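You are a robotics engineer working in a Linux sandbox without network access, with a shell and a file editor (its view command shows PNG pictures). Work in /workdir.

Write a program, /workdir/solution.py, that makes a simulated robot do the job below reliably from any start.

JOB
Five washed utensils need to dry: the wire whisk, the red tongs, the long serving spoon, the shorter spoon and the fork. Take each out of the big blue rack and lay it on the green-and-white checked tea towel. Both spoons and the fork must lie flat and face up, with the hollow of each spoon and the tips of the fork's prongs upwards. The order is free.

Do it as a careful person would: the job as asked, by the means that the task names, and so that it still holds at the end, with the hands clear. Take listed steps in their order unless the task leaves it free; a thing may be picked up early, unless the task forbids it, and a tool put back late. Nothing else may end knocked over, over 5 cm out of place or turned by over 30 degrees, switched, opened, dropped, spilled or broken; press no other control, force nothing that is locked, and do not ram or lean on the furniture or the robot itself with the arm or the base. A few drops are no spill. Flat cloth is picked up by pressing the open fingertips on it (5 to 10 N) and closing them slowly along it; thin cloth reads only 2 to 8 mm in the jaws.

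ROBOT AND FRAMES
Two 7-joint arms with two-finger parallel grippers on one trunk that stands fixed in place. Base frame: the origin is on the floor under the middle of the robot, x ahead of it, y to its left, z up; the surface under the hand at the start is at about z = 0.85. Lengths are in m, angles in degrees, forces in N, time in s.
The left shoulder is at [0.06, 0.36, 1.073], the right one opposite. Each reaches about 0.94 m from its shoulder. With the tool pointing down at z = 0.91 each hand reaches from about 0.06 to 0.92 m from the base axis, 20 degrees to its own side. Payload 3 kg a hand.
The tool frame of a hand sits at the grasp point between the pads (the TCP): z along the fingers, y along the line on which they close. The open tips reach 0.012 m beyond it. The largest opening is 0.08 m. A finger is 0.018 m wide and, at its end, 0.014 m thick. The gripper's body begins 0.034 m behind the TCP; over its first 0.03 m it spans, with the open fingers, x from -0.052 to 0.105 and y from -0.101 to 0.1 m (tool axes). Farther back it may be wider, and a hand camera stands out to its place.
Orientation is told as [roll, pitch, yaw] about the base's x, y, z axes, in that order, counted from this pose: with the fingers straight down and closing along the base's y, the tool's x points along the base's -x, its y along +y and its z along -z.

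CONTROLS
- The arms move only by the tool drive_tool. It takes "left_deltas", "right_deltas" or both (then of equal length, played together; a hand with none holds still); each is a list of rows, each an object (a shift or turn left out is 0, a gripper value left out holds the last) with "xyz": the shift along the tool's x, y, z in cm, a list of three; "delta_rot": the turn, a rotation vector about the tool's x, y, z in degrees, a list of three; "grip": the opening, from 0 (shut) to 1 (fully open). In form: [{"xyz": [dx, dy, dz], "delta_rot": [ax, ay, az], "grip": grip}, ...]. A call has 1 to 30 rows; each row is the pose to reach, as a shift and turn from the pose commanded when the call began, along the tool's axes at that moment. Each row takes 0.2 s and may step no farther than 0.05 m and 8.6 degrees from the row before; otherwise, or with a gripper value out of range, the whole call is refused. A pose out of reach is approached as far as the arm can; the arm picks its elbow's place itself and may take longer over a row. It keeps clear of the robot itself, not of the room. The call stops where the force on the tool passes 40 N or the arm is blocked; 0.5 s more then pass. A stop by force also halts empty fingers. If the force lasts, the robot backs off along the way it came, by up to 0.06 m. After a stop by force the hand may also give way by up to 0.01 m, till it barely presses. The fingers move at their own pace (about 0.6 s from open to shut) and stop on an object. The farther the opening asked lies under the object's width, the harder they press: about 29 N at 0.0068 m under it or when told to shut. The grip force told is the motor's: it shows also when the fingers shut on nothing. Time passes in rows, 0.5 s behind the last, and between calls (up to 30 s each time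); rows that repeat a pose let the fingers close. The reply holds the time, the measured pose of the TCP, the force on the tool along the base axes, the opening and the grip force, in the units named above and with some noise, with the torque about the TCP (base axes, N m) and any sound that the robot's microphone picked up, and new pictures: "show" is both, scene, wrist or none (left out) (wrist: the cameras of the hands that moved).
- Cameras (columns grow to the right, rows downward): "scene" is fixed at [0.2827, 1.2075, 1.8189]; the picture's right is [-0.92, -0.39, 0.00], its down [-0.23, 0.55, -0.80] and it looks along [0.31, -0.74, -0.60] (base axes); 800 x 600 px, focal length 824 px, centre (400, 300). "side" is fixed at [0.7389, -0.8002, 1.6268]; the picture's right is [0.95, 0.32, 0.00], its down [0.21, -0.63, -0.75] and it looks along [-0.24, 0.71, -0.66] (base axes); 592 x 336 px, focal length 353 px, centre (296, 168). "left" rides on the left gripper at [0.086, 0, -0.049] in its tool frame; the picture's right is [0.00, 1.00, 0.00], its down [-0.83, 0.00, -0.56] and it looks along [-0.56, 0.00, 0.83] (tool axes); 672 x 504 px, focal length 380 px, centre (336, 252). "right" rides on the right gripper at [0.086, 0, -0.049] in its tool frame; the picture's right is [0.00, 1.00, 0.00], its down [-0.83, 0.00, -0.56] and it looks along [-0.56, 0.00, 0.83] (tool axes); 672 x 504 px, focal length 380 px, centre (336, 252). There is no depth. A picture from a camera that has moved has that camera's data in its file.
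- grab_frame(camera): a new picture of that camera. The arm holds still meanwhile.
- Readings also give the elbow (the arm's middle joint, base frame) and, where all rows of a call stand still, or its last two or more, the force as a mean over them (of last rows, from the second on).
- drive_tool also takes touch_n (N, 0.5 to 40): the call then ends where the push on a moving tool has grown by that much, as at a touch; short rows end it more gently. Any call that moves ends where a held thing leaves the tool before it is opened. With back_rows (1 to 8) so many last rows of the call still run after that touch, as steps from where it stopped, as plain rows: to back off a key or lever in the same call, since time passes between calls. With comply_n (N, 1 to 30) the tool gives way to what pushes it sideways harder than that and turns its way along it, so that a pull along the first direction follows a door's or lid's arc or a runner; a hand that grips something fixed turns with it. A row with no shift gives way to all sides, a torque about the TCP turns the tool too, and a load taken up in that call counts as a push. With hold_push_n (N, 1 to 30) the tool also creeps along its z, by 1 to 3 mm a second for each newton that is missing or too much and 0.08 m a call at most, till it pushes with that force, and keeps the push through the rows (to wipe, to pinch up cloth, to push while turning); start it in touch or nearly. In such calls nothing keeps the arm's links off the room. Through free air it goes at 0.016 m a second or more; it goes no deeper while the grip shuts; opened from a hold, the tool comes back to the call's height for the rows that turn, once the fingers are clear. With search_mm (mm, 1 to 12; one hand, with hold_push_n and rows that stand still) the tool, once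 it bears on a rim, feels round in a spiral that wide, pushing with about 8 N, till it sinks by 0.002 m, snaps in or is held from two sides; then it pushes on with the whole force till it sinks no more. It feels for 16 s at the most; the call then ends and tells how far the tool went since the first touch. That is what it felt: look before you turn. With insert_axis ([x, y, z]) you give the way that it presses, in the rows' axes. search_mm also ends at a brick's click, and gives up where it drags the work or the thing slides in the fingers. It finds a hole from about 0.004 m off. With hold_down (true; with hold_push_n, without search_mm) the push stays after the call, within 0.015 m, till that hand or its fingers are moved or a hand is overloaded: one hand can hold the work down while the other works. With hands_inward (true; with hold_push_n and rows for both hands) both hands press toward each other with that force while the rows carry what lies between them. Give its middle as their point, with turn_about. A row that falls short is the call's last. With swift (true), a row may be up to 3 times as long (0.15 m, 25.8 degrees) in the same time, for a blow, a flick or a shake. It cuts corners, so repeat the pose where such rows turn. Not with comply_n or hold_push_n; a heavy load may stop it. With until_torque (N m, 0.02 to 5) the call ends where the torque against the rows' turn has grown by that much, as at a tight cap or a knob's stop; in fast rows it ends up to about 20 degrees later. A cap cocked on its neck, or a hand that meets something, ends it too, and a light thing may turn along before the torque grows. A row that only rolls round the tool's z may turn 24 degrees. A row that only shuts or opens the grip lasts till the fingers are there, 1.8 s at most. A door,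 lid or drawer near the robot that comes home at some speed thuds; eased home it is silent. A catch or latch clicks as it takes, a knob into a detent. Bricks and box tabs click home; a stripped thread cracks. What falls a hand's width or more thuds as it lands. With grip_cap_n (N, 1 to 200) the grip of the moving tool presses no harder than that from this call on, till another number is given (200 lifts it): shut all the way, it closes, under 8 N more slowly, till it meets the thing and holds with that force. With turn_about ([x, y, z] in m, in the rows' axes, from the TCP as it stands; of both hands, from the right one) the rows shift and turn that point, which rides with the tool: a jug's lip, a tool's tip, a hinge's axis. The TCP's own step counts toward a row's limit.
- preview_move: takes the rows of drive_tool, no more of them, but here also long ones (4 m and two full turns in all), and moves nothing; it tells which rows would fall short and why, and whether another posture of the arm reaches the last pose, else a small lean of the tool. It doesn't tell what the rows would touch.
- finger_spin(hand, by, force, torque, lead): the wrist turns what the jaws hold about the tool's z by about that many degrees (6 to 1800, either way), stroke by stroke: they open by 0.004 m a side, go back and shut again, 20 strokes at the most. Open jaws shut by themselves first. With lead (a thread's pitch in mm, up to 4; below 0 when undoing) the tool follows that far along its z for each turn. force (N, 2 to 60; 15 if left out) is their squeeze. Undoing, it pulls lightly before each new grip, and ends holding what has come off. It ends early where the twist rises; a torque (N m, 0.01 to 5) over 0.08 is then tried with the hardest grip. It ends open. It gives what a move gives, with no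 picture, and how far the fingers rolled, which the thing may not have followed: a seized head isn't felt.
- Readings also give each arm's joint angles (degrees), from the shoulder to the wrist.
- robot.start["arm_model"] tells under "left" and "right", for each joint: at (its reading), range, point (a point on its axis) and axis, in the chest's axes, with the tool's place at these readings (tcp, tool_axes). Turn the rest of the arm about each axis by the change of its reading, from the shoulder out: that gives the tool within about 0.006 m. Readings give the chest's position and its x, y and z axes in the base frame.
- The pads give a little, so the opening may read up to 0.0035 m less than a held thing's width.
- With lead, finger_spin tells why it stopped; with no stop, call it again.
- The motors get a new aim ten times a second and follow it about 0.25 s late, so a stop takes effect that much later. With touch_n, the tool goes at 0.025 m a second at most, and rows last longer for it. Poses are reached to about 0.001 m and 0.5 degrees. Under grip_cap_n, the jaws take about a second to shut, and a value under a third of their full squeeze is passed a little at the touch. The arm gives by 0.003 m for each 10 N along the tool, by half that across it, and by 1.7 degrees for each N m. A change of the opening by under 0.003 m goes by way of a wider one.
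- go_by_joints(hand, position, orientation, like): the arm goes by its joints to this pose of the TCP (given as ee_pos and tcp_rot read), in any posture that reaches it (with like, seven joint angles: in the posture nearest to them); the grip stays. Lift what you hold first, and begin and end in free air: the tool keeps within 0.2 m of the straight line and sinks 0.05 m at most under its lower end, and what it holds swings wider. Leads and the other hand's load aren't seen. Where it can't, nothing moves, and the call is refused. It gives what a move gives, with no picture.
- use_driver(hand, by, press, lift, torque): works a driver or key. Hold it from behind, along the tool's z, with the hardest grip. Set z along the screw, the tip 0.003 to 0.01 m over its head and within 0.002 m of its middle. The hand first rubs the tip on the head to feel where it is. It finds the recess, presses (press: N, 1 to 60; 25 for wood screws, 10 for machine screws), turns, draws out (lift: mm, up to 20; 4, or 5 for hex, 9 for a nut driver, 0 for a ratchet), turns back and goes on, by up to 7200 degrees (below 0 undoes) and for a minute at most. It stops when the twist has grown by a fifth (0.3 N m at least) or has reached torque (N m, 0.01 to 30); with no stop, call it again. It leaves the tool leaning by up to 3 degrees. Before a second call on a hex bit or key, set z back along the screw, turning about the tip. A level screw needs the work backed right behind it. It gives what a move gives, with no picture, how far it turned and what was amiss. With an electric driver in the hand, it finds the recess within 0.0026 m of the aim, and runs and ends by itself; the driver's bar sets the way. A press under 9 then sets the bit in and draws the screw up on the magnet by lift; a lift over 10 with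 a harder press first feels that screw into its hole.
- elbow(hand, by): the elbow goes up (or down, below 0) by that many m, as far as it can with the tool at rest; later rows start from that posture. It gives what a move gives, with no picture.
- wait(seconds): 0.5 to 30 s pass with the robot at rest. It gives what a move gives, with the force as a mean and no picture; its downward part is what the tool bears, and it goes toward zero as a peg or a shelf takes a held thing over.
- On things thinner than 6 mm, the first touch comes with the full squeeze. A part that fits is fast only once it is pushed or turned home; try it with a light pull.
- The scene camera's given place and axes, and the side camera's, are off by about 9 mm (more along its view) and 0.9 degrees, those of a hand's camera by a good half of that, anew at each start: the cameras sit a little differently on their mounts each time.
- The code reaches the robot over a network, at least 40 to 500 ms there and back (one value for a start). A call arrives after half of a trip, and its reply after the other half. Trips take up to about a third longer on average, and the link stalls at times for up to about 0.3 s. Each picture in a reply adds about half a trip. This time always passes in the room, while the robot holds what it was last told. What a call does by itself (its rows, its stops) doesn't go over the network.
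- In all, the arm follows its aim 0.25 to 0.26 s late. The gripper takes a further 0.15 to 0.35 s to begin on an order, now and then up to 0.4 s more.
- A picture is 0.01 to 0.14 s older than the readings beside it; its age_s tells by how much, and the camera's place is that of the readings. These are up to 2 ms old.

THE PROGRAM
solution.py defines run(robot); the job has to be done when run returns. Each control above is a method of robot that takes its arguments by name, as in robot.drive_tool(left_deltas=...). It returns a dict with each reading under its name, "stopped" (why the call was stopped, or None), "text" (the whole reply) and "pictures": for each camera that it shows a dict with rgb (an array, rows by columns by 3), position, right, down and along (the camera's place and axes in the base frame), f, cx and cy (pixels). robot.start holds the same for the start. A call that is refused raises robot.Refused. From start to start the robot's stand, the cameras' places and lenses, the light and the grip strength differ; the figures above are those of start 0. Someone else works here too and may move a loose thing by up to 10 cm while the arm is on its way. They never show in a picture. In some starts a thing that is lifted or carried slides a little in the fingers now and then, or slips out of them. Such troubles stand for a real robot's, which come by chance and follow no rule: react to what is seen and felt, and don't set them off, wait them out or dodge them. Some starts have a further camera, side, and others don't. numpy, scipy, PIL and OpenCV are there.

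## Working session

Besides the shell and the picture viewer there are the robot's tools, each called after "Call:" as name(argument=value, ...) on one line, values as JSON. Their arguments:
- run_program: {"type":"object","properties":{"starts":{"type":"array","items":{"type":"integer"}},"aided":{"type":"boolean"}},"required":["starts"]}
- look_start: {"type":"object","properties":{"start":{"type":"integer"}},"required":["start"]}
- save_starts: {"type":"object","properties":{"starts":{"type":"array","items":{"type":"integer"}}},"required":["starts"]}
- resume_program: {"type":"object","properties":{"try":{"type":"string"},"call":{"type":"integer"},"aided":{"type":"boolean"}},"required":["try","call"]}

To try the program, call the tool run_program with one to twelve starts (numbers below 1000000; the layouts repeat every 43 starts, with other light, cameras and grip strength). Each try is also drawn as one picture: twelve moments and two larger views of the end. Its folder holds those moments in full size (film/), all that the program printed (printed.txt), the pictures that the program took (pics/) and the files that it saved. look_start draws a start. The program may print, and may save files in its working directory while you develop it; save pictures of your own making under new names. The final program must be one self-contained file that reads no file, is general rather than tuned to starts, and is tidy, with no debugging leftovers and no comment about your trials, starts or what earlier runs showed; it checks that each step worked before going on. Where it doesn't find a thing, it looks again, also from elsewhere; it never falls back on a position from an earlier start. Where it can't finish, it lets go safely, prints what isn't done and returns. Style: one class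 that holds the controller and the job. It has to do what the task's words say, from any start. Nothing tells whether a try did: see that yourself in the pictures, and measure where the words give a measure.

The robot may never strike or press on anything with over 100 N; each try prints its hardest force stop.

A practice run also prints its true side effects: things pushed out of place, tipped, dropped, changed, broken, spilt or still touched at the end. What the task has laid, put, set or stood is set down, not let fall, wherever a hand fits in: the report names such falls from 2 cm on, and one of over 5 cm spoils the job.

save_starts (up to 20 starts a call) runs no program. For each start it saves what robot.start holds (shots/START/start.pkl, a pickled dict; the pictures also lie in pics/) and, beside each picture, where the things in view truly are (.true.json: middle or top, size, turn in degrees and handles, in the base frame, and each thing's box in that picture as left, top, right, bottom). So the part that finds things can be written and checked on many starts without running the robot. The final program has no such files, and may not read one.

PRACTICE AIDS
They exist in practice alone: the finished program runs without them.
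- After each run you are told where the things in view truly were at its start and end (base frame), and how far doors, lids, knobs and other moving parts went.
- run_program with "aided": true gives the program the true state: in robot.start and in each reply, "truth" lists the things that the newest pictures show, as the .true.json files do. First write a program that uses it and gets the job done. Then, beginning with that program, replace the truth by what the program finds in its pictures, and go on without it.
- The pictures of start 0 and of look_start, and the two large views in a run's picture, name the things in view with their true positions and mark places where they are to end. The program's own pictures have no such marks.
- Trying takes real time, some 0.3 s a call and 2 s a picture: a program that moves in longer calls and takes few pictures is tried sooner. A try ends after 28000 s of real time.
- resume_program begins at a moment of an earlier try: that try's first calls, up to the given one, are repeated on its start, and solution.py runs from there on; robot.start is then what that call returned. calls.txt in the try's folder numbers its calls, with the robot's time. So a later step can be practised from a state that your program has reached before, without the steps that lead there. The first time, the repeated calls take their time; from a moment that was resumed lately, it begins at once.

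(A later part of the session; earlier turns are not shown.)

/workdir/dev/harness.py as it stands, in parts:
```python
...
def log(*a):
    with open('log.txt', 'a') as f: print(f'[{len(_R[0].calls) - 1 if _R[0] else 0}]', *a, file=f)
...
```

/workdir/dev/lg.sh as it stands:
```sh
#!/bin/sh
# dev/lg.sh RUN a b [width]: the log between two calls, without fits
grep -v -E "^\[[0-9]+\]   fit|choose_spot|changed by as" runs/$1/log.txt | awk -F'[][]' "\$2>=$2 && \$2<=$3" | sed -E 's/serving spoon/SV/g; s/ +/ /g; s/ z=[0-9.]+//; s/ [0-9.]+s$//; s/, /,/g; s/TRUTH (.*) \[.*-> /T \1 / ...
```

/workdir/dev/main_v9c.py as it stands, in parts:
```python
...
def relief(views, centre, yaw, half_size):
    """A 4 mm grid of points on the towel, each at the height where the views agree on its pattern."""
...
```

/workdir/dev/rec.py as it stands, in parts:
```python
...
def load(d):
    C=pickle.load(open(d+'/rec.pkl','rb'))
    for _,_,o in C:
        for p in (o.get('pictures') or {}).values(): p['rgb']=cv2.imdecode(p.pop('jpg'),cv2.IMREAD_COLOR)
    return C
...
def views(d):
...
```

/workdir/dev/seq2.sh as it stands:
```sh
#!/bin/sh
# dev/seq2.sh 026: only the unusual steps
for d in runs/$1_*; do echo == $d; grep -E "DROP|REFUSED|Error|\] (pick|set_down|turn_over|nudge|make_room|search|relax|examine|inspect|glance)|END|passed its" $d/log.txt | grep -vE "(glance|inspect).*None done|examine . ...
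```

```bash
cd /workdir; cat > dev/grips.py <<'E'
# python3 dev/grips.py RUN... : every closing of the right hand near the ground on a spoon/fork: offsets and outcome
import sys, glob, pickle, numpy as np
for run in sys.argv[1:]:
  for d in sorted(glob.glob(f'runs/{run}_*')):
    try: calls = pickle.load(open(d + '/rec.pkl', 'rb'))
    except Exception: continue
    truth = {}; prev = None
    for i, (name, kw, out) in enumerate(calls):
        rows = kw.get('right_deltas') or []
        if name == 'drive_tool' and len(rows) == 2 and rows[0] == {'grip': 0.0} and out['right_ee_pos'][2] < 0.93 and truth:
            p = np.array(prev['right_ee_pos']); c = []
            for n in ('serving spoon', 'spoon', 'fork'):
                if n not in truth: continue
                t = truth[n]; h = np.array([np.cos(np.radians(t['yaw'])), np.sin(np.radians(t['yaw']))]); dv = p[:2] - t['centre'][:2]
                al, si = dv @ h, dv @ [-h[1], h[0]]
                if abs(al) < 0.08 and abs(si) < 0.04 and abs((prev['right_tcp_rot'][2] - t['yaw'] + 90) % 180 - 90) < 15: c.append((abs(si), n, al, si, t))
            if c:
                _, n, al, si, t = min(c, key=lambda x: x[0])
                ws = [calls[j][2].get('right_gripper_width') for j in range(i, min(i + 3, len(calls)))]
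                later = [x['tilt'] for j in range(i, min(i + 3, len(calls))) for x in calls[j][2].get('truth') or [] if x['name'] == n]
                if abs(si) > 0.003 or t['tilt'] > 5 or min(w for w in ws if w is not None) < 0.0035:
                    print(d[5:], i, n[:7], f"tilt {t['tilt']} al {al*1000:.0f} side {si*1000:.0f} z {p[2]:.4f} cz {t['centre'][2]} open {prev['right_gripper_width']*1000:.0f} w", [round(w * 1000, 1) for w in ws if w is not None], later)
        for t in out.get('truth') or []: truth[t['name']] = t
        if 'right_ee_pos' in out: prev = out
E
python3 dev/grips.py 028 026 022 019 | cut -c1-130
```

```text
028_start11 100 fork tilt 0 al -7 side 9 z 0.8781 cz 0.874 open 46 w [7.0, 7.0, 7.0] [0, 0, 0]
028_start11 161 serving tilt 15 al 14 side 2 z 0.8781 cz 0.879 open 34 w [0.2, 0.2, 79.6] [6, 24, 17]
028_start11 188 serving tilt 17 al -15 side -0 z 0.8795 cz 0.874 open 28 w [10.1, 1.9, 1.9] [24, 90, 90]
028_start11 281 serving tilt 17 al -29 side 1 z 0.8788 cz 0.874 open 22 w [11.5, 11.5, 11.5] [16, 16, 16]
028_start11 350 serving tilt 14 al 24 side 2 z 0.8782 cz 0.874 open 19 w [7.3, 7.3, 7.3] [22, 22, 23]
028_start11 421 serving tilt 14 al -13 side 1 z 0.8784 cz 0.874 open 36 w [10.5, 10.5, 2.3] [15, 15, 90]
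028_start11 631 serving tilt 14 al -15 side 1 z 0.8789 cz 0.874 open 36 w [10.4, 2.2, 2.2] [16, 88, 88]
028_start14 68 fork tilt 0 al -9 side 10 z 0.8781 cz 0.874 open 47 w [7.4, 7.4, 7.4] [0, 0, 0]
028_start14 392 fork tilt 13 al 6 side 3 z 0.8861 cz 0.877 open 31 w [8.4, 6.6, 6.1] [18, 14, 14]
028_start14 472 fork tilt 15 al -10 side 1 z 0.8918 cz 0.877 open 30 w [7.0, 6.9, 6.9] [15, 24, 37]
028_start18 69 fork tilt 0 al -7 side 8 z 0.8788 cz 0.874 open 46 w [7.3, 7.3, 7.3] [0, 0, 0]
028_start18 130 serving tilt 15 al 13 side -1 z 0.8790 cz 0.877 open 34 w [0.0, 0.0, 80.0] [5, 24, 19]
028_start18 264 serving tilt 14 al 4 side -27 z 0.8786 cz 0.874 open 77 w [9.6, 9.5, 9.5] [17, 18, 19]
028_start18 353 serving tilt 179 al 1 side 1 z 0.8753 cz 0.873 open 36 w [10.1, 10.1, 10.1] [178, 179, 178]
028_start22 68 fork tilt 10 al 71 side 17 z 0.8824 cz 0.884 open 47 w [0.0, 0.0, 79.5] [7, 0, 0]
028_start22 116 serving tilt 14 al 13 side 2 z 0.8788 cz 0.876 open 34 w [8.7, 8.5, 1.9] [14, 19, 88]
028_start22 158 serving tilt 14 al 13 side -1 z 0.8785 cz 0.876 open 34 w [8.8, 8.8, 8.8] [7, 7, 7]
028_start22 187 fork tilt 0 al 3 side 26 z 0.8784 cz 0.874 open 80 w [6.0, 6.0, 6.0] [0, 0, 0]
028_start26 70 fork tilt 0 al -9 side 10 z 0.8782 cz 0.874 open 47 w [7.4, 7.4, 7.4] [1, 1, 1]
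028_start35 67 fork tilt 0 al -8 side 8 z 0.8782 cz 0.874 open 46 w [7.1, 7.1, 7.1] [0, 0, 0]
028_start35 96 serving tilt 0 al 14 side -4 z 0.8780 cz 0.874 open 34 w [8.5, 8.6, 0.0] [11, 11, 17]
028_start35 124 serving tilt 17 al 14 side -2 z 0.8785 cz 0.874 open 34 w [8.5, 8.5, 8.5] [17, 17, 17]
028_start35 157 serving tilt 17 al -2 side -22 z 0.8789 cz 0.874 open 75 w [9.9, 1.9, 1.9] [19, 91, 91]
028_start35 227 spoon tilt 0 al -2 side -1 z 0.8781 cz 0.872 open 31 w [7.4, 7.4, 0.2] [1, 1, 14]
028_start35 264 spoon tilt 14 al 0 side 2 z 0.8789 cz 0.874 open 16 w [6.5, 6.5, 6.5] [14, 14, 14]
028_start35 304 spoon tilt 177 al -25 side 3 z 0.8765 cz 0.873 open 41 w [8.5, 8.6, 8.5] [178, 178, 174]
028_start35 345 serving tilt 179 al 13 side -4 z 0.8756 cz 0.873 open 43 w [8.6, 8.6, 8.4] [178, 178, 178]
028_start39 69 fork tilt 0 al -5 side 7 z 0.8787 cz 0.874 open 46 w [6.8, 6.8, 0.0] [0, 0, 0]
028_start39 97 fork tilt 0 al -9 side 3 z 0.8790 cz 0.874 open 39 w [7.2, 7.2, 7.2] [0, 0, 0]
028_start39 158 serving tilt 179 al 4 side -1 z 0.8753 cz 0.873 open 35 w [9.4, 9.4, 9.4] [180, 180, 180]
028_start39 261 spoon tilt 17 al 1 side -0 z 0.8789 cz 0.872 open 30 w [6.3, 6.3, 6.3] [16, 16, 16]
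028_start39 303 spoon tilt 177 al -36 side 0 z 0.8764 cz 0.873 open 34 w [9.4, 9.4, 9.4] [177, 177, 177]
028_start7 69 fork tilt 0 al -9 side 10 z 0.8792 cz 0.874 open 46 w [6.9, 6.9, 6.9] [0, 0, 0]
028_start7 226 spoon tilt 17 al -1 side 1 z 0.8789 cz 0.872 open 17 w [6.7, 6.7, 6.7] [14, 14, 14]
028_start7 265 spoon tilt 17 al -26 side 1 z 0.8783 cz 0.872 open 32 w [8.5, 8.5, 8.5] [18, 18, 18]
026_start11 68 fork tilt 0 al -8 side 9 z 0.8789 cz 0.874 open 46 w [6.7, 8.3, 0.0] [0, 3, 0]
026_start11 194 spoon tilt 0 al -4 side 3 z 0.8783 cz 0.872 open 31 w [6.8, 6.8, 0.0] [1, 1, 14]
026_start11 232 spoon tilt 14 al -1 side 2 z 0.8782 cz 0.872 open 31 w [6.4, 6.4, 6.4] [15, 15, 15]
026_start11 272 spoon tilt 177 al -19 side 1 z 0.8763 cz 0.873 open 33 w [7.7, 7.7, 0.0] [177, 177, 177]
026_start11 310 spoon tilt 177 al -22 side 1 z 0.8765 cz 0.873 open 33 w [8.2, 8.2, 0.0] [177, 177, 177]
026_start11 348 spoon tilt 177 al -24 side 0 z 0.8756 cz 0.873 open 33 w [8.7, 8.7, 0.0] [177, 177, 177]
026_start11 386 spoon tilt 177 al -20 side 1 z 0.8752 cz 0.873 open 33 w [7.9, 7.9, 7.9] [177, 177, 177]
026_start18 67 fork tilt 0 al -8 side 8 z 0.8788 cz 0.874 open 46 w [7.4, 7.4, 7.4] [0, 0, 0]
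026_start18 137 serving tilt 14 al 15 side -1 z 0.8782 cz 0.877 open 26 w [8.7, 8.7, 8.7] [7, 7, 7]
026_start18 241 spoon tilt 17 al 1 side 1 z 0.8793 cz 0.872 open 31 w [6.9, 6.9, 6.9] [13, 13, 13]
026_start18 271 fork tilt 175 al 53 side -0 z 0.8754 cz 0.865 open 48 w [24.0, 24.0, 24.0] [175, 175, 175]
026_start22 96 fork tilt 0 al -7 side 15 z 0.8785 cz 0.874 open 63 w [7.2, 7.2, 7.2] [0, 0, 0]
026_start3 68 fork tilt 0 al -11 side 10 z 0.8784 cz 0.874 open 46 w [7.4, 7.4, 7.4] [1, 1, 1]
026_start3 197 serving tilt 17 al 16 side 0 z 0.8785 cz 0.874 open 33 w [8.8, 8.8, 8.8] [9, 9, 9]
026_start35 67 fork tilt 0 al -8 side 8 z 0.8782 cz 0.874 open 46 w [7.0, 7.0, 7.0] [0, 0, 0]
026_start35 96 fork tilt 15 al 5 side 1 z 0.8889 cz 0.889 open 29 w [6.5, 6.4, 0.0] [15, 15, 159]
026_start35 581 serving tilt 16 al 24 side -27 z 0.8699 cz 0.863 open 76 w [8.1, 8.1, 8.1] [20, 20, 20]
026_start39 97 fork tilt 0 al -8 side 11 z 0.8788 cz 0.874 open 54 w [7.1, 7.1, 7.1] [1, 1, 0]
026_start39 127 fork tilt 12 al -19 side -1 z 0.8788 cz 0.88 open 18 w [7.4, 7.4, 7.4] [12, 12, 12]
026_start39 156 serving tilt 14 al 14 side -3 z 0.8783 cz 0.874 open 34 w [8.3, 8.3, 8.4] [0, 0, 0]
026_start39 224 spoon tilt 14 al -5 side -3 z 0.8783 cz 0.872 open 31 w [7.0, 7.0, 7.0] [8, 8, 8]
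026_start40 68 fork tilt 0 al -9 side 8 z 0.8786 cz 0.874 open 46 w [7.0, 7.0, 7.0] [0, 0, 0]
026_start40 247 spoon tilt 17 al -2 side 1 z 0.8781 cz 0.872 open 31 w [6.3, 6.3, 6.3] [15, 15, 15]
026_start40 277 spoon tilt 17 al -2 side -2 z 0.8794 cz 0.872 open 31 w [6.1, 6.1, 6.1] [17, 17, 17]
026_start41 125 serving tilt 17 al 13 side 1 z 0.8860 cz 0.88 open 34 w [8.7, 8.6, 8.6] [12, 12, 12]
026_start41 186 fork tilt 0 al -9 side 29 z 0.8791 cz 0.874 open 80 w [7.1, 7.1, 7.1] [1, 1, 1]
022_start34 79 fork tilt 0 al -8 side 3 z 0.8783 cz 0.874 open 38 w [6.9, 6.9, 6.9] [0, 0, 0]
022_start35 68 fork tilt 0 al -9 side 7 z 0.8781 cz 0.874 open 46 w [7.1, 7.1, 7.1] [0, 0, 0]
022_start35 129 serving tilt 17 al 8 side -3 z 0.8783 cz 0.874 open 34 w [9.0, 8.9, 8.8] [17, 24, 25]
022_start35 179 serving tilt 179 al -41 side -0 z 0.8782 cz 0.873 open 36 w [13.1, 13.0, 13.5] [179, 173, 142]
022_start35 330 serving tilt 179 al -38 side 2 z 0.8785 cz 0.873 open 38 w [12.9, 12.9, 13.2] [179, 173, 150]
022_start35 379 serving tilt 159 al 2 side -1 z 0.9133 cz 0.92 open 33 w [9.7, 10.8, 0.0] [159, 155, 160]
022_start35 526 serving tilt 28 al 14 side -2 z 0.9242 cz 0.924 open 34 w [8.8, 8.8, 8.8] [29, 29, 29]
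022_start36 68 fork tilt 0 al -8 side 8 z 0.8784 cz 0.874 open 46 w [7.1, 7.1, 7.1] [0, 0, 0]
022_start37 67 fork tilt 0 al -10 side 8 z 0.8787 cz 0.874 open 46 w [7.1, 7.1, 7.1] [0, 0, 0]
022_start37 223 spoon tilt 17 al 0 side -2 z 0.8783 cz 0.872 open 31 w [6.3, 6.3, 6.3] [17, 17, 17]
022_start38 68 fork tilt 0 al -9 side 10 z 0.8781 cz 0.874 open 46 w [7.0, 7.0, 7.0] [0, 0, 0]
019_start27 141 spoon tilt 0 al -1 side 2 z 0.8782 cz 0.872 open 31 w [7.1, 0.0, 0.0] [1, 17, 17]
019_start27 171 spoon tilt 17 al 0 side -0 z 0.8782 cz 0.872 open 31 w [6.1, 6.1, 6.1] [17, 17, 17]
019_start27 216 fork tilt 0 al -46 side 5 z 0.8781 cz 0.874 open 41 w [8.6, 8.6, 8.6] [0, 0, 0]
019_start28 98 fork tilt 0 al -4 side 8 z 0.8791 cz 0.874 open 47 w [6.5, 6.5, 6.5] [0, 0, 0]
019_start29 99 fork tilt 0 al -5 side 9 z 0.8782 cz 0.874 open 46 w [6.9, 6.9, 6.9] [0, 0, 0]
019_start30 78 fork tilt 0 al -5 side 7 z 0.8785 cz 0.874 open 46 w [6.6, 6.6, 6.6] [0, 0, 0]
019_start31 124 fork tilt 0 al -7 side 10 z 0.8782 cz 0.874 open 46 w [7.1, 7.1, 7.1] [0, 0, 0]
019_start31 226 spoon tilt 14 al -2 side 0 z 0.8789 cz 0.872 open 31 w [6.5, 6.5, 6.5] [12, 12, 12]
019_start32 98 fork tilt 0 al -6 side 10 z 0.8783 cz 0.874 open 46 w [6.9, 6.9, 6.9] [0, 0, 0]
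019_start32 202 spoon tilt 14 al -2 side 2 z 0.8786 cz 0.872 open 31 w [5.9, 5.9, 5.9] [13, 13, 13]
019_start33 189 fork tilt 0 al -45 side 26 z 0.8784 cz 0.874 open 72 w [8.7, 8.7, 8.7] [1, 1, 1]
019_start34 97 fork tilt 0 al -6 side 8 z 0.8780 cz 0.874 open 47 w [6.9, 6.9, 6.9] [0, 0, 0]
```

```bash
cd /workdir; grep -H END runs/0{13,19,22,26,28}_*/log.txt | sed -E "s/runs\///; s/\/log.txt:\[[0-9]+\] END clock/ /; s/cpu [0-9]+//; s/'//g; s/serving spoon/SV/; s/tongs: [0-9]+,? ?//; s/whisk: [0-9]+,? ?//" | cut -c1-80; sh dev/lg.sh 028_start18 370 500 170 | tail -22
```

```text
013_start1  577.9  {fork: 1, SV: 1, spoon: 3}
013_start10  466.9  {fork: 1, SV: 1, spoon: 3}
013_start12  441.2  {fork: 3, SV: 10, spoon: 16}
013_start13  372.3  {fork: 4, SV: 2, spoon: 2}
013_start14  487.5  {fork: 1, SV: 2, spoon: 7}
013_start15  433.1  {fork: 2, SV: 3, spoon: 3}
013_start16  433.8  {fork: 1, SV: 3, spoon: 6}
013_start3  467.1  {fork: 1, SV: 3, spoon: 1}
019_start27  586.0  {fork: 1, SV: 4, spoon: 14}
019_start28  459.9  {fork: 1, SV: 3, spoon: 4}
019_start29  471.2  {fork: 1, SV: 1, spoon: 5}
019_start30  573.6  {fork: 2, SV: 6, spoon: 4}
019_start31  562.5  {fork: 2, SV: 4, spoon: 9}
019_start32  597.0  {fork: 1, SV: 15, spoon: 3}
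019_start33  504.2  {fork: 2, SV: 5, spoon: 4}
019_start34  1102.5  {fork: 1, SV: 172, spoon: 1}
019_start35  1102.9  {fork: 0, SV: 5, spoon: 2}
022_start30  455.3  {fork: 1, SV: 2, spoon: 2}
022_start34  486.1  {fork: 1, SV: 1, spoon: 3}
022_start35  1305.7  {fork: 1, SV: 13, spoon: 7}
022_start36  425.9  {fork: 2, SV: 2, spoon: 3}
022_start37  650.0  {fork: 3, SV: 2, spoon: 1}
022_start38  469.4  {fork: 0, SV: 3, spoon: 3}
026_start11  1181.4  {fork: 1, SV: 3, spoon: 4}
026_start18  884.2  {fork: 0, SV: 0, spoon: 5}
026_start22  1501.2  {fork: 1, SV: 0, spoon: 7}
026_start3  665.6  {fork: 1, SV: 15, spoon: 5}
026_start35  1501.7  {fork: 0, SV: 4, spoon: 0}
026_start39  1290.6  {fork: 1, SV: 1, spoon: 4}
026_start40  664.9  {fork: 1, SV: 1, spoon: 5}
026_start41  849.9  {fork: 1, SV: 5, spoon: 6}
028_start11  1500.2  {fork: 1, SV: 179, spoon: 177}
028_start14  1500.3  {fork: 0, SV: 175, spoon: 0}
028_start18  1025.6  {fork: 1, SV: 15, spoon: 1}
028_start22  737.3  {fork: 1, SV: 3, spoon: 6}
028_start26  633.2  {fork: 1, SV: 2, spoon: 6}
028_start35  929.1  {fork: 0, SV: 4, spoon: 6}
028_start39  810.9  {fork: 1, SV: 4, spoon: 7}
028_start7  764.3  {fork: 1, SV: 4, spoon: 4}
[370] turn_over (SV 0.028 -1) -> True w=0.0800
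[371] T SV [0.532,0.118,1.009] -173.0 tilt 8
[372] T SV [0.531,0.118,0.929] -173.0 tilt 8
[374] T SV [0.532,0.116,0.862] -174.0 tilt 1
[383] T SV [0.53,0.119,0.863] -174.0 tilt 14
[385] set_down (SV left) -> True w=0.0800
[389] glance (SV) -> None done
[395] glance (tongs) -> None done
[402] SHORT row 7 (row 7: the arm is stretched; short by 0.002 m and 3.0 degrees)
[405] SHORT row 1 (row 1: the arm is stretched; short by 0.04 m and 0.0 degrees)
[408] relax (right) -> None w=0.0800
[411] examine fork 0.96 tilt 1/1 | [0.4728,0.3513,0.854,186.3,0.,0.] [0.4712,0.3508,0.8518,186.5,0.5,-0.7]
[411] inspect (fork) -> None done
[420] examine SV 0.69 tilt 12/15 | [0.5286,0.1184,0.854,184.7,0.,0.] [0.5287,0.1153,0.851,185.7,0.1,11.7]
[420] inspect (SV) -> None done
[437] examine SV 0.69 tilt 11/15 | [0.5287,0.1153,0.851,185.7,0.1,11.7] [0.528,0.1153,0.8508,185.9,0.2,11.3]
[437] inspect (SV) -> None done
[440] glance (whisk) -> None done
[449] examine spoon 0.89 tilt 1/1 | [0.4737,0.3115,0.854,185.7,0.,0.] [0.4733,0.3117,0.8505,185.7,0.5,-0.6]
[449] inspect (spoon) -> None done
[449] work () -> None w=0.0800
[450] END clock 1025.6 cpu 136 {'tongs': 6,'fork': 1,'SV': 15,'whisk': 35,'spoon': 1}
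```

```bash
cd /workdir; cat dev/calls.py | head -30; python3 dev/calls.py 028_start18 372 386 | cut -c1-200; python3 dev/calls.py 028_start18 420 431 | cut -c1-200
```

```text
import sys,pickle,numpy as np
C=pickle.load(open('runs/'+sys.argv[1]+'/rec.pkl','rb'))
for i in range(int(sys.argv[2]),int(sys.argv[3])+1):
    n,kw,o=C[i]
    hs=[h for h in ('right','left') if h+'_deltas' in kw] or ['right']
    s=' '.join(f"{h[0]}:{np.round(o[h+'_ee_pos'],3).tolist()} {np.round(o[h+'_tcp_rot']).astype(int).tolist()} w{o[h+'_gripper_width']:.4f} F{np.round(o[h+'_ft_force']).astype(int).tolist()}" for h in hs if h+'_ee_pos' in o)
    print(i,n[:5],{k:(len(v) if isinstance(v,list) else v) for k,v in kw.items()},s.replace(', ',','),(o.get('stopped') or '')[:60], ('SOUND '+str(o.get('sound'))) if o.get('sound') else '')
372 drive {'left_deltas': 3} l:[0.499,0.114,0.939] [0,15,-174] w0.0083 F[0,0,-1]  
373 wait {'seconds': 0.5} r:[0.417,-0.4,1.201] [0,0,0] w0.0800 F[0,0,0]  
374 drive {'left_deltas': 13, 'touch_n': 3} l:[0.501,0.113,0.877] [0,15,-174] w0.0083 F[0,0,1] stopped in row 13 (left hand): the force on the tool changed 
375 wait {'seconds': 0.5} r:[0.417,-0.4,1.201] [0,0,0] w0.0800 F[-1,0,0]  
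376 drive {'left_deltas': 19, 'touch_n': 2.5} l:[0.5,0.113,0.877] [0,15,-174] w0.0083 F[0,0,0] stopped in row 3 (left hand): the force on the tool changed  
377 wait {'seconds': 0.5} r:[0.417,-0.4,1.201] [0,0,0] w0.0800 F[0,0,0]  
378 drive {'left_deltas': 19, 'touch_n': 5} l:[0.5,0.113,0.878] [0,15,-174] w0.0083 F[-1,-1,1] stopped in row 3 (left hand): the force on the tool changed  
379 wait {'seconds': 0.5} r:[0.417,-0.4,1.201] [0,0,0] w0.0800 F[0,0,1]  
380 drive {'left_deltas': 19, 'touch_n': 9} l:[0.501,0.112,0.877] [0,15,-174] w0.0083 F[1,1,3] stopped in row 6 (left hand): the force on the tool changed  
381 wait {'seconds': 0.5} r:[0.417,-0.4,1.201] [0,0,0] w0.0800 F[0,0,-1]  
382 drive {'left_deltas': 1} l:[0.5,0.113,0.877] [0,15,-174] w0.0083 F[0,0,1]  
383 drive {'left_deltas': 2} l:[0.5,0.113,0.878] [0,15,-174] w0.0225 F[0,0,0]  
384 drive {'left_deltas': 4} l:[0.5,0.113,0.902] [0,15,-174] w0.0225 F[0,-1,0]  
385 drive {'left_deltas': 4} l:[0.5,0.114,1.019] [0,15,-174] w0.0225 F[1,0,0]  
386 drive {'left_deltas': 23} l:[0.35,0.551,1.25] [0,0,0] w0.0799 F[1,0,-1]  
420 grab_ {'camera': 'right'}   
421 drive {'right_deltas': 15} r:[0.537,0.118,1.018] [0,15,-174] w0.0000 F[0,0,1]  
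422 drive {'right_deltas': 5} r:[0.536,0.117,0.929] [0,15,-175] w0.0000 F[0,0,0]  
423 wait {'seconds': 0.5} r:[0.537,0.117,0.929] [0,15,-175] w0.0000 F[0,-1,0]  
424 drive {'right_deltas': 10, 'touch_n': 2} r:[0.537,0.12,0.89] [0,15,-174] w0.0000 F[0,0,1]  
425 drive {'right_deltas': 23, 'touch_n': 2} r:[0.537,0.12,0.883] [0,15,-174] w0.0000 F[1,1,0] stopped in row 9 (right hand): the force on the tool changed 
426 wait {'seconds': 0.5} r:[0.536,0.12,0.883] [0,15,-174] w0.0000 F[0,1,0]  
427 drive {'right_deltas': 5} r:[0.536,0.12,0.893] [0,15,-174] w0.0000 F[0,0,0]  
428 drive {'right_deltas': 5} r:[0.535,0.12,1.022] [0,15,-174] w0.0000 F[0,0,1]  
429 drive {'right_deltas': 3} r:[0.476,0.11,1.099] [0,27,-174] w0.0800 F[0,0,0]  
430 wait {'seconds': 0.5} r:[0.475,0.11,1.099] [0,27,-174] w0.0800 F[0,0,0]  
431 grab_ {'camera': 'right'}   
```

```bash
cd /workdir; cat dev/exp7.py; ls runs | tr '\n' ' ' | cut -c1-1800; for r in 019_start27 019_start32 022_start35 026_start3; do echo == $r; grep -E "TRUTH (serving )?spoon|examine (serving )?spoon|inspect \((serving )?spoon|set_down \((serving )?spoon" runs/$r/log.txt | tail -7 | sed -E 's/serving spoon/SV/g; s/ +/ /g; s/TRUTH (.*) \[.*-> /T \1 /' | cut -c1-150; done
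```

```text
# practice: lay the two spoons, rock them on purpose, and let the program pat them flat
def _run(robot):
    job = DryingJob(robot); step = job.next_step; review = job.review
    def only_spoons(tries):
        tries.update({'tongs': 99, 'whisk': 99, 'fork': 99}); return step(tries)
    def rocking():
        for side in (1, -1):
            for name, at, off in (('serving spoon', 0.094, 0.034), ('spoon', 0.064, 0.026)):
                pose = job.poses[name]; rim = handle_at(name, pose, at); spot = rim + side * off * heading(pose[3] + 90) + [0, 0, tip_depth(LEAN)]
                angles = (job.towel[1] + 180, LEAN, 0)
                if job.travel(spot, angles, 0.0) and job.move(spot + [0, 0, 0.015], angles, step=0.01):
                    job.move(spot - [0, 0, 0.008], step=0.001, touch_n=3); job.move(spot + [0, 0, 0.015], step=0.002)
                job.glance(name); log('DROP (rocked)', name, robot.truth[name]['tilt'])
            review(); log('DROP (after)', robot.truth['serving spoon']['tilt'], robot.truth['spoon']['tilt'])
        raise RuntimeError('enough')
    job.next_step = only_spoons; job.review = rocking
    job.run()
004_start0 005_start2 006_start1 006_start11 006_start3 006_start4 006_start5 006_start6 006_start7 006_start8 007_start26 007_start3 008_start26 008_start3 009_start3 009_start4 010_start3 010_start4 011_start4 012_start1 012_start3 012_start4 012_start9 013_start1 013_start10 013_start12 013_start13 013_start14 013_start15 013_start16 013_start3 014_start13 014_start16 014_start17 014_start3 015_start18 015_start19 016_start19 017_start20 017_start21 017_start22 018_start23 018_start24 018_start25 019_start27 019_start28 019_start29 019_start30 019_start31 019_start32 019_start33 019_start34 019_start35 020_start0 021_start27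 022_start30 022_start34 022_start35 022_start36 022_start37 022_start38 023_start18 023_start22 023_start3 023_start30 023_start35 023_start36 024_start35 025_start3 026_start11 026_start18 026_start22 026_start3 026_start35 026_start39 026_start40 026_start41 027_start100 027_start101 027_start102 027_start103 028_start11 028_start14 028_start18 028_start22 028_start26 028_start35 028_start39 028_start7 029_start11 029_start18 029_start22 029_start35 
== 019_start27
[186] T spoon [0.4, -0.097, 0.861] -170.0 tilt 16
[188] set_down (spoon 0 -1 right) -> True z=1.0207 w=0.0193 0.3s
[263] inspect (SV) -> None done 1.7s
[274] inspect (spoon) -> None done 1.1s
[279] T spoon [0.4, -0.097, 0.86] -170.0 tilt 4
[281] T spoon [0.399, -0.095, 0.861] -170.0 tilt 13
[292] inspect (spoon) -> None done 1.3s
== 019_start32
[191] inspect (spoon) -> None waiting 1.1s
[208] T spoon [0.468, 0.053, 1.14] 3.0 tilt 18
[216] T spoon [0.423, 0.204, 0.861] 3.0 tilt 3
[218] set_down (spoon 0 1 right) -> True z=1.0194 w=0.0188 0.2s
[249] inspect (SV) -> None done 1.8s
[266] inspect (SV) -> None done 1.8s
[275] inspect (spoon) -> None done 1.4s
== 022_start35
[537] T SV [0.457, 0.176, 0.875] -173.0 tilt 9
[538] T SV [0.456, 0.176, 0.865] -173.0 tilt 3
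[542] T SV [0.457, 0.173, 0.864] -173.0 tilt 13
[543] set_down (SV 0.012 -1 right) -> True z=1.0208 w=0.0218 0.2s
[571] inspect (SV) -> None done 1.9s
[588] inspect (SV) -> None done 2.0s
[600] inspect (spoon) -> None done 1.3s
== 026_start3
[183] set_down (spoon 0 1 right) -> True z=1.0195 w=0.0196 0.3s
[197] T SV [0.508, -0.352, 0.874] -94.0 tilt 9
[212] T SV [0.532, 0.117, 0.863] -173.0 tilt 15
[214] set_down (SV 0.012 -1 right) -> True z=1.0187 w=0.0219 0.2s
[242] inspect (SV) -> None done 1.5s
[260] inspect (SV) -> None done 1.5s
[286] inspect (spoon) -> None done 1.1s
```

```bash
cd /workdir; cat > dev/laid.py <<'E'
# where spoons were laid on the towel (towel axes) and their tilt just before and after the release
import sys, glob, pickle, re, numpy as np
rows = []
for d in sorted(glob.glob('runs/0*')):
    if int(d[5:8]) < 12: continue
    try: calls = pickle.load(open(d + '/rec.pkl', 'rb')); L = open(d + '/log.txt').read()
    except Exception: continue
    for m in re.finditer(r'\[(\d+)\] set_down \((serving spoon|spoon) .*-> True', L):
        i, n = int(m[1]), m[2]; truth = {}; seq = []
        for j, (_, kw, out) in enumerate(calls[:i + 8]):
            for t in out.get('truth') or []:
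                truth[t['name']] = t
                if t['name'] == n and j >= i - 4: seq.append(t['tilt'])
        tw = next((t for k, t in truth.items() if 'towel' in k), None)
        if not tw or n not in truth or not seq: continue
        t = truth[n]; a = np.radians((tw['yaw'] + 45) % 90 - 45); dv = np.subtract(t['centre'], tw['centre'])[:2]
        rows.append((n, dv @ [np.cos(a), np.sin(a)], dv @ [-np.sin(a), np.cos(a)], (t['yaw'] - np.degrees(a) + 90) % 360 - 90, seq[0], seq[-1], t['centre'][2], d[5:]))
pickle.dump(rows, open('dev/laid.pkl', 'wb'))
for n in ('serving spoon', 'spoon'):
    for f in (0, 180):
        r = sorted((x for x in rows if x[0] == n and abs(x[3] - f) < 90), key=lambda x: x[2])
        print(n, f, ' '.join(f"{x[2]*1000:.0f}/{x[1]*1000:.0f}:{x[4]}>{x[5]}" for x in r))
E
python3 dev/laid.py
```

```text
Traceback (most recent call last):
  File "/workdir/dev/laid.py", line 16, in <module>
    t = truth[n]; a = np.radians((tw['yaw'] + 45) % 90 - 45); dv = np.subtract(t['centre'], tw['centre'])[:2]
                                  ~~^^^^^^^
KeyError: 'yaw'
```

```bash
cd /workdir; python3 - <<'E'
import pickle
c=pickle.load(open('runs/028_start18/rec.pkl','rb'))
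for t in c[0][2]['truth']:
    if 'towel' in t['name'] or 'rack' in t['name']: print(t)
E
grep -h map_towel runs/028_*/log.txt | cut -c1-160
```

```text
{'name': 'checked tea towel', 'centre': [0.524, 0.2, 0.858], 'corners': [[0.679, 0.022, 0.851], [0.635, 0.399, 0.851], [0.361, 0.373, 0.851], [0.403, 0.001, 0.853]], 'top_z': 0.888}
{'name': 'blue cup rack', 'centre': [0.54, -0.3, 0.901], 'size': [0.5, 0.5, 0.102], 'yaw': -90.0, 'tilt': 0, 'foot_top_z': [0.85, 0.952], 'handles': [[0.54, -0.056, 0.944], [0.54, -0.544, 0.944], [0.296, -0.3, 0.944]]}
[19] map_towel () -> None ([0.469,0.153,0.854] 6.628 [0.135,0.192])[-0.0836,2.4422,-12.2572,-3.4,-9.1,6.2] 1.9s
[19] map_towel () -> None ([0.471,0.054,0.854] 6.651 [0.136,0.189])[5.8461,-3.3339,-8.0808,0.4,-0.7,2.2] 1.9s
[19] map_towel () -> None ([0.518,0.203,0.854] 6.32 [0.136,0.191])[-3.1854,1.8154,4.4866,3.3,-4.7,-1.3] 2.1s
[19] map_towel () -> None ([0.466,0.005,0.854] 5.475 [0.136,0.191])[0.6909,-3.1232,2.5973,0.7,-12.9,-8.5] 1.9s
[19] map_towel () -> None ([0.421,0.007,0.854] 6.324 [0.135,0.188])[-7.4076,-2.9246,1.7891,0.3,5.3,10.6] 1.9s
[19] map_towel () -> None ([0.468,0.052,0.854] 6.276 [0.137,0.192])[2.773,3.0304,-2.4456,-5.5,-3.7,16.9] 2.0s
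[19] map_towel () -> None ([0.418,0.003,0.854] 6.254 [0.136,0.192])[-3.1694,4.1602,1.4395,-1.,3.4,-3.4] 2.0s
[19] map_towel () -> None ([0.469,0.004,0.854] 6.297 [0.136,0.192])[0.4889,-6.4358,-6.1742,-4.1,-9.3,-7.8] 1.9s
```

```bash
cd /workdir; sed -i "s/a = np.radians((tw\['yaw'\] + 45) % 90 - 45); dv = np.subtract(t\['centre'\], tw\['centre'\])\[:2\]/a = np.radians(6.3); dv = np.subtract(t['centre'], np.mean(tw['corners'], axis=0))[:2]/" dev/laid.py; python3 dev/laid.py
python3 - <<'E'
import sys; sys.path.insert(0,'dev')
print(open('dev/t32.py').read()[:1500])
E
```

```text
serving spoon 0 -117/2:2>4 -97/1:1>1 -97/3:22>2 -97/2:12>5 -97/15:15>1 -94/-1:2>2 -93/6:11>3 -93/-2:2>4 -92/2:1>2 -90/2:1>0 -89/3:2>2 -89/3:5>4 -88/1:1>1 118/2:1>0 143/-1:15>3 148/0:2>3 150/-1:2>3 151/-1:10>4 152/-0:0>2 153/-5:1>4 156/1:1>3 156/-4:2>4 156/-8:23>4 156/-2:3>4 156/0:1>4 157/-4:5>6 157/-6:1>3 158/-13:2>4 159/1:4>3 160/-1:13>5 160/-3:8>2 161/-2:2>1 165/-0:3>1 165/-1:17>17 167/2:2>1 171/-0:6>5
serving spoon 180 -85/6:8>15 -80/5:1>15 97/3:3>7 116/-7:2>7 116/-2:3>3 117/1:1>4 118/-1:0>3 119/-4:1>0 120/0:1>3 121/5:3>9 122/-2:2>15 122/5:2>10 122/-4:1>2 123/-4:179>180 126/6:3>13 156/2:7>1 158/-5:4>1
spoon 0 -119/-22:2>7 -89/31:2>2 150/-31:4>2 150/-27:23>5 152/-29:2>3 152/-32:2>1 154/-25:1>5 157/-27:28>2 161/-29:19>3 162/-29:1>6 163/-29:1>1 167/-27:2>3 173/-30:4>7
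spoon 180 -103/-35:159>178 -98/-36:1>4 -97/-32:4>4 -95/-32:23>10 -94/-34:2>3 -93/-30:22>16 -92/-32:1>3 -92/-22:1>16 -92/-30:1>1 -92/-34:1>4 -91/-37:1>4 -90/-30:1>2 -90/-24:92>16 110/-31:1>5 110/-31:19>4 111/-21:4>4 113/-30:2>6 114/-21:0>4 115/-31:0>1 115/-27:1>6 116/-26:177>178 116/-28:2>4 117/-20:1>6 117/-22:6>7 117/-27:2>7 118/-29:2>6 118/-30:1>1 118/-33:1>7 118/-19:2>5 120/-30:2>3 120/-32:1>3 120/-33:0>3 120/-31:3>5 122/-31:20>10 122/-32:0>6 123/-29:1>3 135/-32:8>4 149/-25:179>178 153/-28:18>1
# overlay of the poses noted before a call on the picture of that call: run:call ...
import sys; sys.path.insert(0,'dev')
from cases import *
tiles=[]
for arg in sys.argv[1:]:
    run,call=arg.split(':'); call=int(call); V,info=views('runs/'+run); N=pickle.load(open('runs/'+run+'/notes.pkl','rb'))
    v=[v for v in V if v['call']<=call][-1]; poses=[n[3] for n in N if n[0]<=call and n[1]!='search'][-1]
    im=np.clip(np.exp(np.nan_to_num(v['colour']))-12,0,255).astype(np.uint8)[...,::-1].copy()
    for n,p in poses.items():
        for q in project(v,skin(n,p)[:2*len(sections(n))])[::2]: cv2.circle(im,tuple(int(x) for x in np.clip(q,-9999,9999)),1,(0,255,255),-1)
    cv2.putText(im,arg,(5,20),0,0.6,(0,255,255),2); tiles.append(im)
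while len(tiles)%2: tiles.append(tiles[0]*0)
cv2.imwrite('dev/v.png',np.vstack([np.hstack(tiles[i:i+2]) for i in range(0,len(tiles),2)]))
```

```bash
cd /workdir; cat dev/cases.py | head -60; sed -n 1,40p dev/t36.py
```

```text
# cache of recorded inspects: python3 dev/cases.py  -> dev/cases.pkl
import sys,glob,os; sys.path.insert(0,'dev')
from rec import *
import main,re
from main import *
def pack(v): return dict({k:v[k] for k in ('position','axes','f','centre')},jpg=cv2.imencode('.jpg',v['rgb'],[cv2.IMWRITE_JPEG_QUALITY,97,cv2.IMWRITE_JPEG_SAMPLING_FACTOR,cv2.IMWRITE_JPEG_SAMPLING_FACTOR_444])[1],nan=np.packbits(np.isnan(v['colour'][...,0])))
def unpack(p):
    rgb=cv2.imdecode(p['jpg'],1); c=make_view(dict(rgb=rgb,position=0,right=0,down=0,along=0,f=0,cx=0,cy=0))['colour'].astype(np.float32)
    c[np.unpackbits(p['nan']).reshape(504,672)>0]=np.nan; return dict(p,colour=c,rgb=rgb)
if __name__=='__main__':
  for d in sys.argv[1:]:
    if not os.path.exists(d+'/rec.pkl'): continue
    L=open(d+'/log.txt').read(); V,info=views(d); out=[]; plain={}
    for c,name in re.findall(r'\[(\d+)\] inspect \((.*?)\)',L):
        fits=re.findall(rf'\[{c}\]   fit {name} \(\[(.*?)\] (\S+)\)',L)
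        if len(fits)<2: continue
        vs=[v for v in V if v['call']<=int(c)][-3:]
        if name not in vs[-1]['truth']: continue
        T=vs[-1]['truth'][name]; before=np.array(eval(max(fits[:2],key=lambda f:float(f[1]))[0]))
        N=[n for n in pickle.load(open(d+'/notes.pkl','rb')) if n[0]<=vs[0]['call'] and name in n[3]]
        if N:
            b=N[-1][3][name]; b=b[0] if isinstance(b,tuple) else b
            if np.linalg.norm(b[:2]-before[:2])<0.04: before=b
        real=np.linalg.norm(before[:2]-T['centre'][:2])<0.04
        key=(name,real,*np.round(before[:2]/0.02).astype(int),T['tilt']//30); plain[key]=plain.get(key,0)+1
        if plain[key]>1: continue
        out.append(dict(run=d[5:],call=int(c),name=name,before=before,real=real,T=T,rack=info['rack'],towel=info['towel'],views=[pack(v) for v in vs]))
    os.makedirs('/tmp/cases',exist_ok=True); pickle.dump(out,open('/tmp/cases/'+d[5:]+'.pkl','wb')); print(d,len(out),sum(not o['real'] for o in out),end='; ')
# dead ends of the planner after made-up falls: t36.py module count
import sys,time,pickle,importlib; sys.path.insert(0,'dev')
M=importlib.import_module(sys.argv[1]); globals().update({k:v for k,v in vars(M).items() if k[0]!='_'})
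np.set_printoptions(precision=3,suppress=True,linewidth=200)
LAY=[{'whisk':(0.01,-0.144,186),'fork':(-0.025,-0.097,186),'tongs':(-0.005,0.012,6),'spoon':(-0.05,0.11,186),'serving spoon':(-0.023,0.153,6)},
{'whisk':(0.012,-0.139,186),'serving spoon':(0.002,-0.087,6),'tongs':(-0.005,0.012,6),'fork':(-0.05,0.113,186),'spoon':(-0.05,0.147,6)},
{'serving spoon':(0.006,-0.139,6),'spoon':(-0.024,-0.096,186),'tongs':(-0.005,0.012,6),'fork':(0.016,0.125,186),'whisk':(-0.018,0.158,186)}]
HOME={'fork':-0.14,'spoon':-0.07,'serving spoon':0,'tongs':0.07,'whisk':0.14}
class Job(DryingJob):
    def __init__(s): s.poses={}; s.misses=[]; s.put_back=set(); s.laid=set(); s.story=[]
    def put(s,n,p,k=0): s.poses[n]=resting_poses(n,p,s.ground(p))[k]
    def slot(s,n): x,y,a=s.lay[n]; s.put(n,np.array([*s.towel[0]+[x,y,0],a,0,0])); s.laid.add(n)
    def choose_spot(s,n,facing=None): return 1,None
    def transfer(s,n,f=0): s.story.append('T'+n[:2]); s.slot(n)
    def nudge(s,n,position,angles,way,pressing):
        s.story.append(('P' if pressing else 'N')+n[:2]); s.misses.append(position); p=s.poses[n]; along=(position-p[:3])@heading(p[3])
        for _ in range(round(way/0.01)-1 or 1): p=shoved(n,p,along,-0.01*heading(angles[0]))
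        s.poses[n]=p
    def pick(s,n,f): s.story.append('R'+n[:2]); s.laid.discard(n); s.held=s.choose_grasp(n,f)[3:]; return s.held
    def let_go(s,n): p,a=s.origin; yaw=a[0]-90-90*s.held[1]; s.back=(n,np.array([*p-s.held[0]*heading(yaw),yaw,0,0]))
    def make_room(s,n,*a):
        s.back=None; DryingJob.make_room(s,n,*a)
        if s.back: s.put(*s.back)
rnd=np.random.default_rng(1); bad=0; t0=time.process_time(); stories={}
for i in range(int(sys.argv[2])):
    j=Job(); k=rnd.integers(3); cx,cy=[(0.49,-0.45),(0.54,-0.3),(0.44,-0.5)][k]; j.lay=LAY[k]
    j.rack=(np.array([cx,cy,RACK_RIM_Z]),0.0,np.full(2,0.25)); j.towel=(np.array([cx-0.016,cy+0.5,CLOTH_Z]),6.5,np.array([0.1375,0.1875]))
    order=list(SHAPES); m=rnd.integers(5); name=order[m]
    for n in order[:m]: j.slot(n)
    for n in order[m+1:]: j.put(n,np.array([cx+HOME[n],cy+0.02,0,-90,0,0]))
    while True:
        p=np.array([cx+rnd.normal()*0.04,cy+rnd.uniform(0.1,0.5+max(j.lay[name][1],-0.05)),0,6.5+rnd.normal()*18+180*rnd.integers(2),0,0])
        j.put(name,p,int(name in FACE_UP and rnd.random()<0.35)); w=within(j.rack,skin(name,j.poses[name]))
        if w.max()<0 or w.min()>RACK_WALL: break
    if any(overlap(name,j.poses[name],*o,0.004)>0.03 for o in j.others(name)): j.poses[name][2]+=0.012
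    start=j.poses[name].copy(); tries=dict.fromkeys(SHAPES,0)
    if sys.argv[3:] and str(i) not in sys.argv[3:]: continue
    while not j.is_done(name) and (n:=j.next_step(tries)): tries[n]+=1
    key=' '.join(x[0] for x in j.story[:4]); stories[key]=stories.get(key,0)+1
    if not j.is_done(name) or len(j.story)>5 or sys.argv[3:]: bad+=not j.is_done(name); print(i,k,name,(start-[cx,cy,0,0,0,0]).round(3),' '.join(j.story),'' if j.is_done(name) else 'STUCK',flush=True)
```

```bash
cd /workdir; cat > dev/t37.py <<'E'
# relief of the towel from recorded runs, with where spoons were laid
import sys; sys.path.insert(0,'dev')
from cases import *
import matplotlib
E
python3 -c "import matplotlib" 2>&1 | tail -1
cat > dev/t37.py <<'E'
# relief of the towel from recorded runs, with where spoons were laid
import sys; sys.path.insert(0,'dev')
from cases import *
S=[]
for run in sys.argv[1:]:
    V,info=views('runs/'+run); tw=info['towel']; s=relief(V[:6],tw[0],tw[1],np.array([0.188,0.22])); S.append(s[...,2])
    pickle.dump((tw,s),open(f'/tmp/relief_{run}.pkl','wb'))
H=np.median(S,axis=0)-0.85; k=9
im=cv2.applyColorMap(np.uint8(np.clip(cv2.resize(H,None,fx=k,fy=k,interpolation=cv2.INTER_CUBIC)/0.02,0,1)*255),cv2.COLORMAP_TURBO)
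def px(u,v): return (int((v+0.22)/0.004*k+k/2),int((u+0.188)/0.004*k+k/2))
for n,u,v,yaw,t0,t1,z,run in pickle.load(open('dev/laid.pkl','rb')):
    if t1>90 or (t0>12 and t1>8): continue
    L=0.134 if n!='spoon' else 0.094; h=np.array([np.cos(np.radians(yaw)),np.sin(np.radians(yaw))]); c=np.array([u,v]); col=(255,255,255) if t1>8 else (0,0,0)
    cv2.circle(im,px(*(c-0.95*L*h)),3,col,-1); cv2.circle(im,px(*(c+0.7*L*h)),9 if n!='spoon' else 5,col,1)
    if t1>8: cv2.line(im,px(*(c-0.95*L*h)),px(*(c+0.7*L*h)),col,1)
cv2.imwrite('dev/v.png',im); print(np.round(np.std(S,axis=0)[15:-15,12:-12].mean(),4))
E
OMP_NUM_THREADS=1 python3 dev/t37.py 028_start18 026_start3 028_start22
```

```text
ModuleNotFoundError: No module named 'matplotlib'
0.0012
```

View /workdir/dev/v.png

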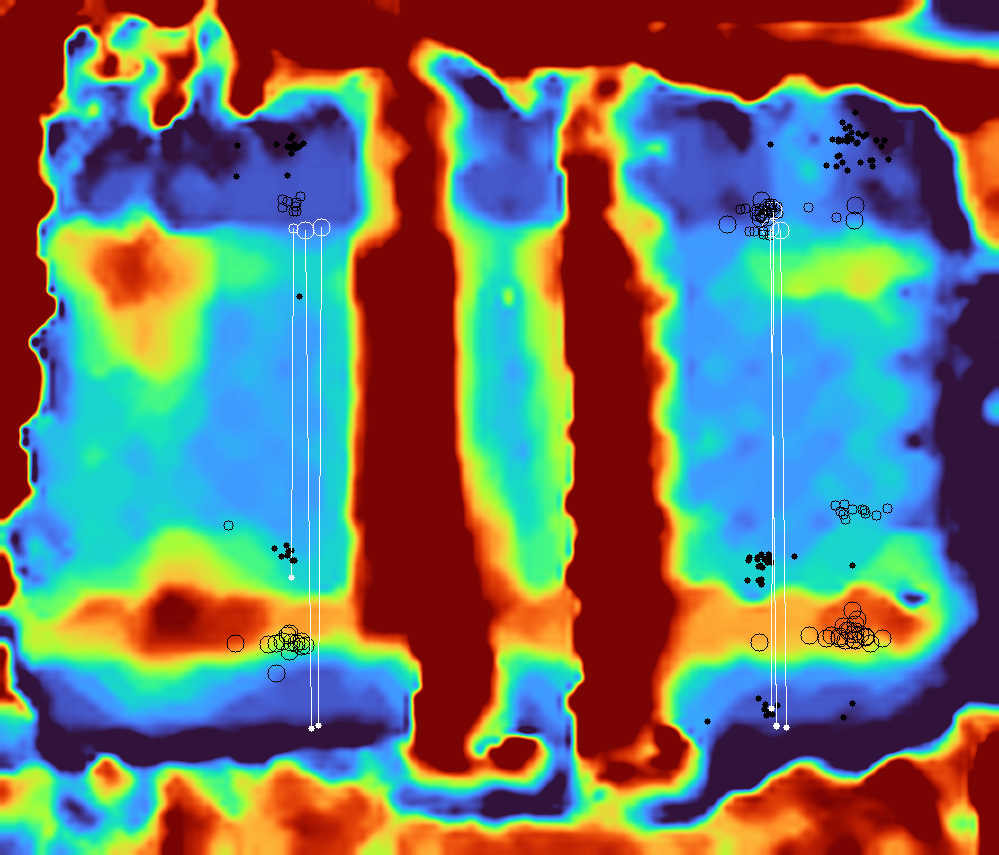

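```bash
cd /workdir; sh dev/seq2.sh 028 2600 70 | sed -n '3,4p'
```

```text
== runs/028_start14
```

```bash
cd /workdir; sh dev/seq2.sh 028 2800 60 | grep -A1 start14 | tail -1
```

```text
70 DROP fork 28;90 examine fork 0.95 tilt 17/19;128 nudge fork 0.095 False w001;144 examine fork 0.98 tilt 10/10;182 nudge fork 0.055 False w000;211 DROP SV 26;222 search fork:0.55 SV:0.46;228 search SV:0.78;238 examine fork 0.94 tilt 14/14;247 examine SV 0.72 tilt 168/154;270 make_room whisk w393;308 make_room spoon w262;341 nudge fork 0.085 False w000;381 examine fork 0.92 tilt 13/13;421 pick fork 1 w304;422 make_room fork w304;428 search fork:0.46;452 search fork:0.78;462 examine fork 0.83 tilt 15/15;485 make_room fork w269;525 nudge SV 0.105 False w005;532 search SV:0.50;565 search SV:0.67;574 examine SV 0.61 tilt 173/175;585 REFUSED go_by_joints it found no way there; nothing move;586 relax right w799;590 examine SV 0.31 tilt 9/175 FALSE;596 search SV:0.45;601 END clock 1500.3 cpu 326 {'tongs': 90, 'fork': 0, 'SV':;
```

```bash
cd /workdir; python3 dev/t32.py 028_start14:90 028_start14:84 028_start14:138 028_start14:190 && python3 -c "
import cv2; im=cv2.imread('/workdir/dev/v.png'); cv2.imwrite('/workdir/dev/v.png', cv2.resize(im,None,fx=0.8,fy=0.8,interpolation=cv2.INTER_AREA))"; sh dev/lg.sh 028_start14 70 212 150 | head -40
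```

```text
[70] pick (fork -1) -> (-0.008 -1) w=0.0074
[70] DROP fork 28
[73] T SV [0.491,-0.43,0.874] -90.0 tilt 6
[73] T fork [0.481,-0.422,0.884] 139.0 tilt 19
[80] search fork:0.90 SV:1.01 whisk:0.94 spoon:0.90 | {fork:[0.4819,-0.4238,0.869,140.6,2.4,0.] SV:[0.492,-0.4324,0.8628,270.4,-0.,0.] whisk:[0.6493,-
[90] examine fork 0.95 tilt 17/19 | [0.4819,-0.4238,0.869,140.6,2.4,0.] [0.4801,-0.4264,0.873,139.,6.2,16.4]
[101] T fork [0.492,-0.418,0.882] 123.0 tilt 8
[102] pick (spoon -1) -> (0 -1) w=0.0072
[117] set_down (spoon right) -> True w=0.0192
[120] glance (spoon) -> None done
[120] choose_nudge (fork) -> ([0.462,-0.368,0.884] [90.,0.,0.] 0.095 False) w=0.0799
[126] T fork [0.493,-0.436,0.884] 124.0 tilt 10
[128] nudge (fork 0.095 False) -> None w=0.0001
[135] search fork:0.86 SV:0.96 whisk:0.91 | {fork:[0.4962,-0.4359,0.8686,127.2,3.1,0.] SV:[0.491,-0.4313,0.8621,269.7,-0.5,0.] whisk:[0.6493,-0.5306,0
[144] examine fork 0.98 tilt 10/10 | [0.4962,-0.4359,0.8686,127.2,3.1,0.] [0.4936,-0.4369,0.8727,124.3,9.5,-0.2]
[154] T whisk [0.623,-0.528,0.89] -90.0 tilt 9
[156] pick (whisk 1) -> (-0.057 -1) w=0.0194
[169] T whisk [0.491,-0.043,0.878] -173.0 tilt 1
[171] set_down (whisk right) -> True w=0.0326
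[174] glance (whisk) -> None done
[174] choose_nudge (fork) -> ([0.513,-0.493,0.894] [214.294,-24.,0.] 0.055 False) w=0.0799
[181] T fork [0.5,-0.424,0.882] 161.0 tilt 8
[182] nudge (fork 0.055 False) -> None w=0.0000
[189] search fork:0.97 SV:0.99 | {fork:[0.5033,-0.4246,0.8672,162.5,1.6,0.] SV:[0.4908,-0.4309,0.8627,269.7,-0.3,0.]}
[199] examine fork 1.06 tilt 8/8 | [0.5033,-0.4246,0.8672,162.5,1.6,0.] [0.5016,-0.4254,0.8713,161.1,7.9,0.3]
[209] T SV [0.491,-0.43,0.874] -90.0 tilt 5
[210] T fork [0.499,-0.421,0.904] 164.0 tilt 20
[211] pick (SV 1) -> (0.024 1) w=0.0082
[211] DROP SV 26
```

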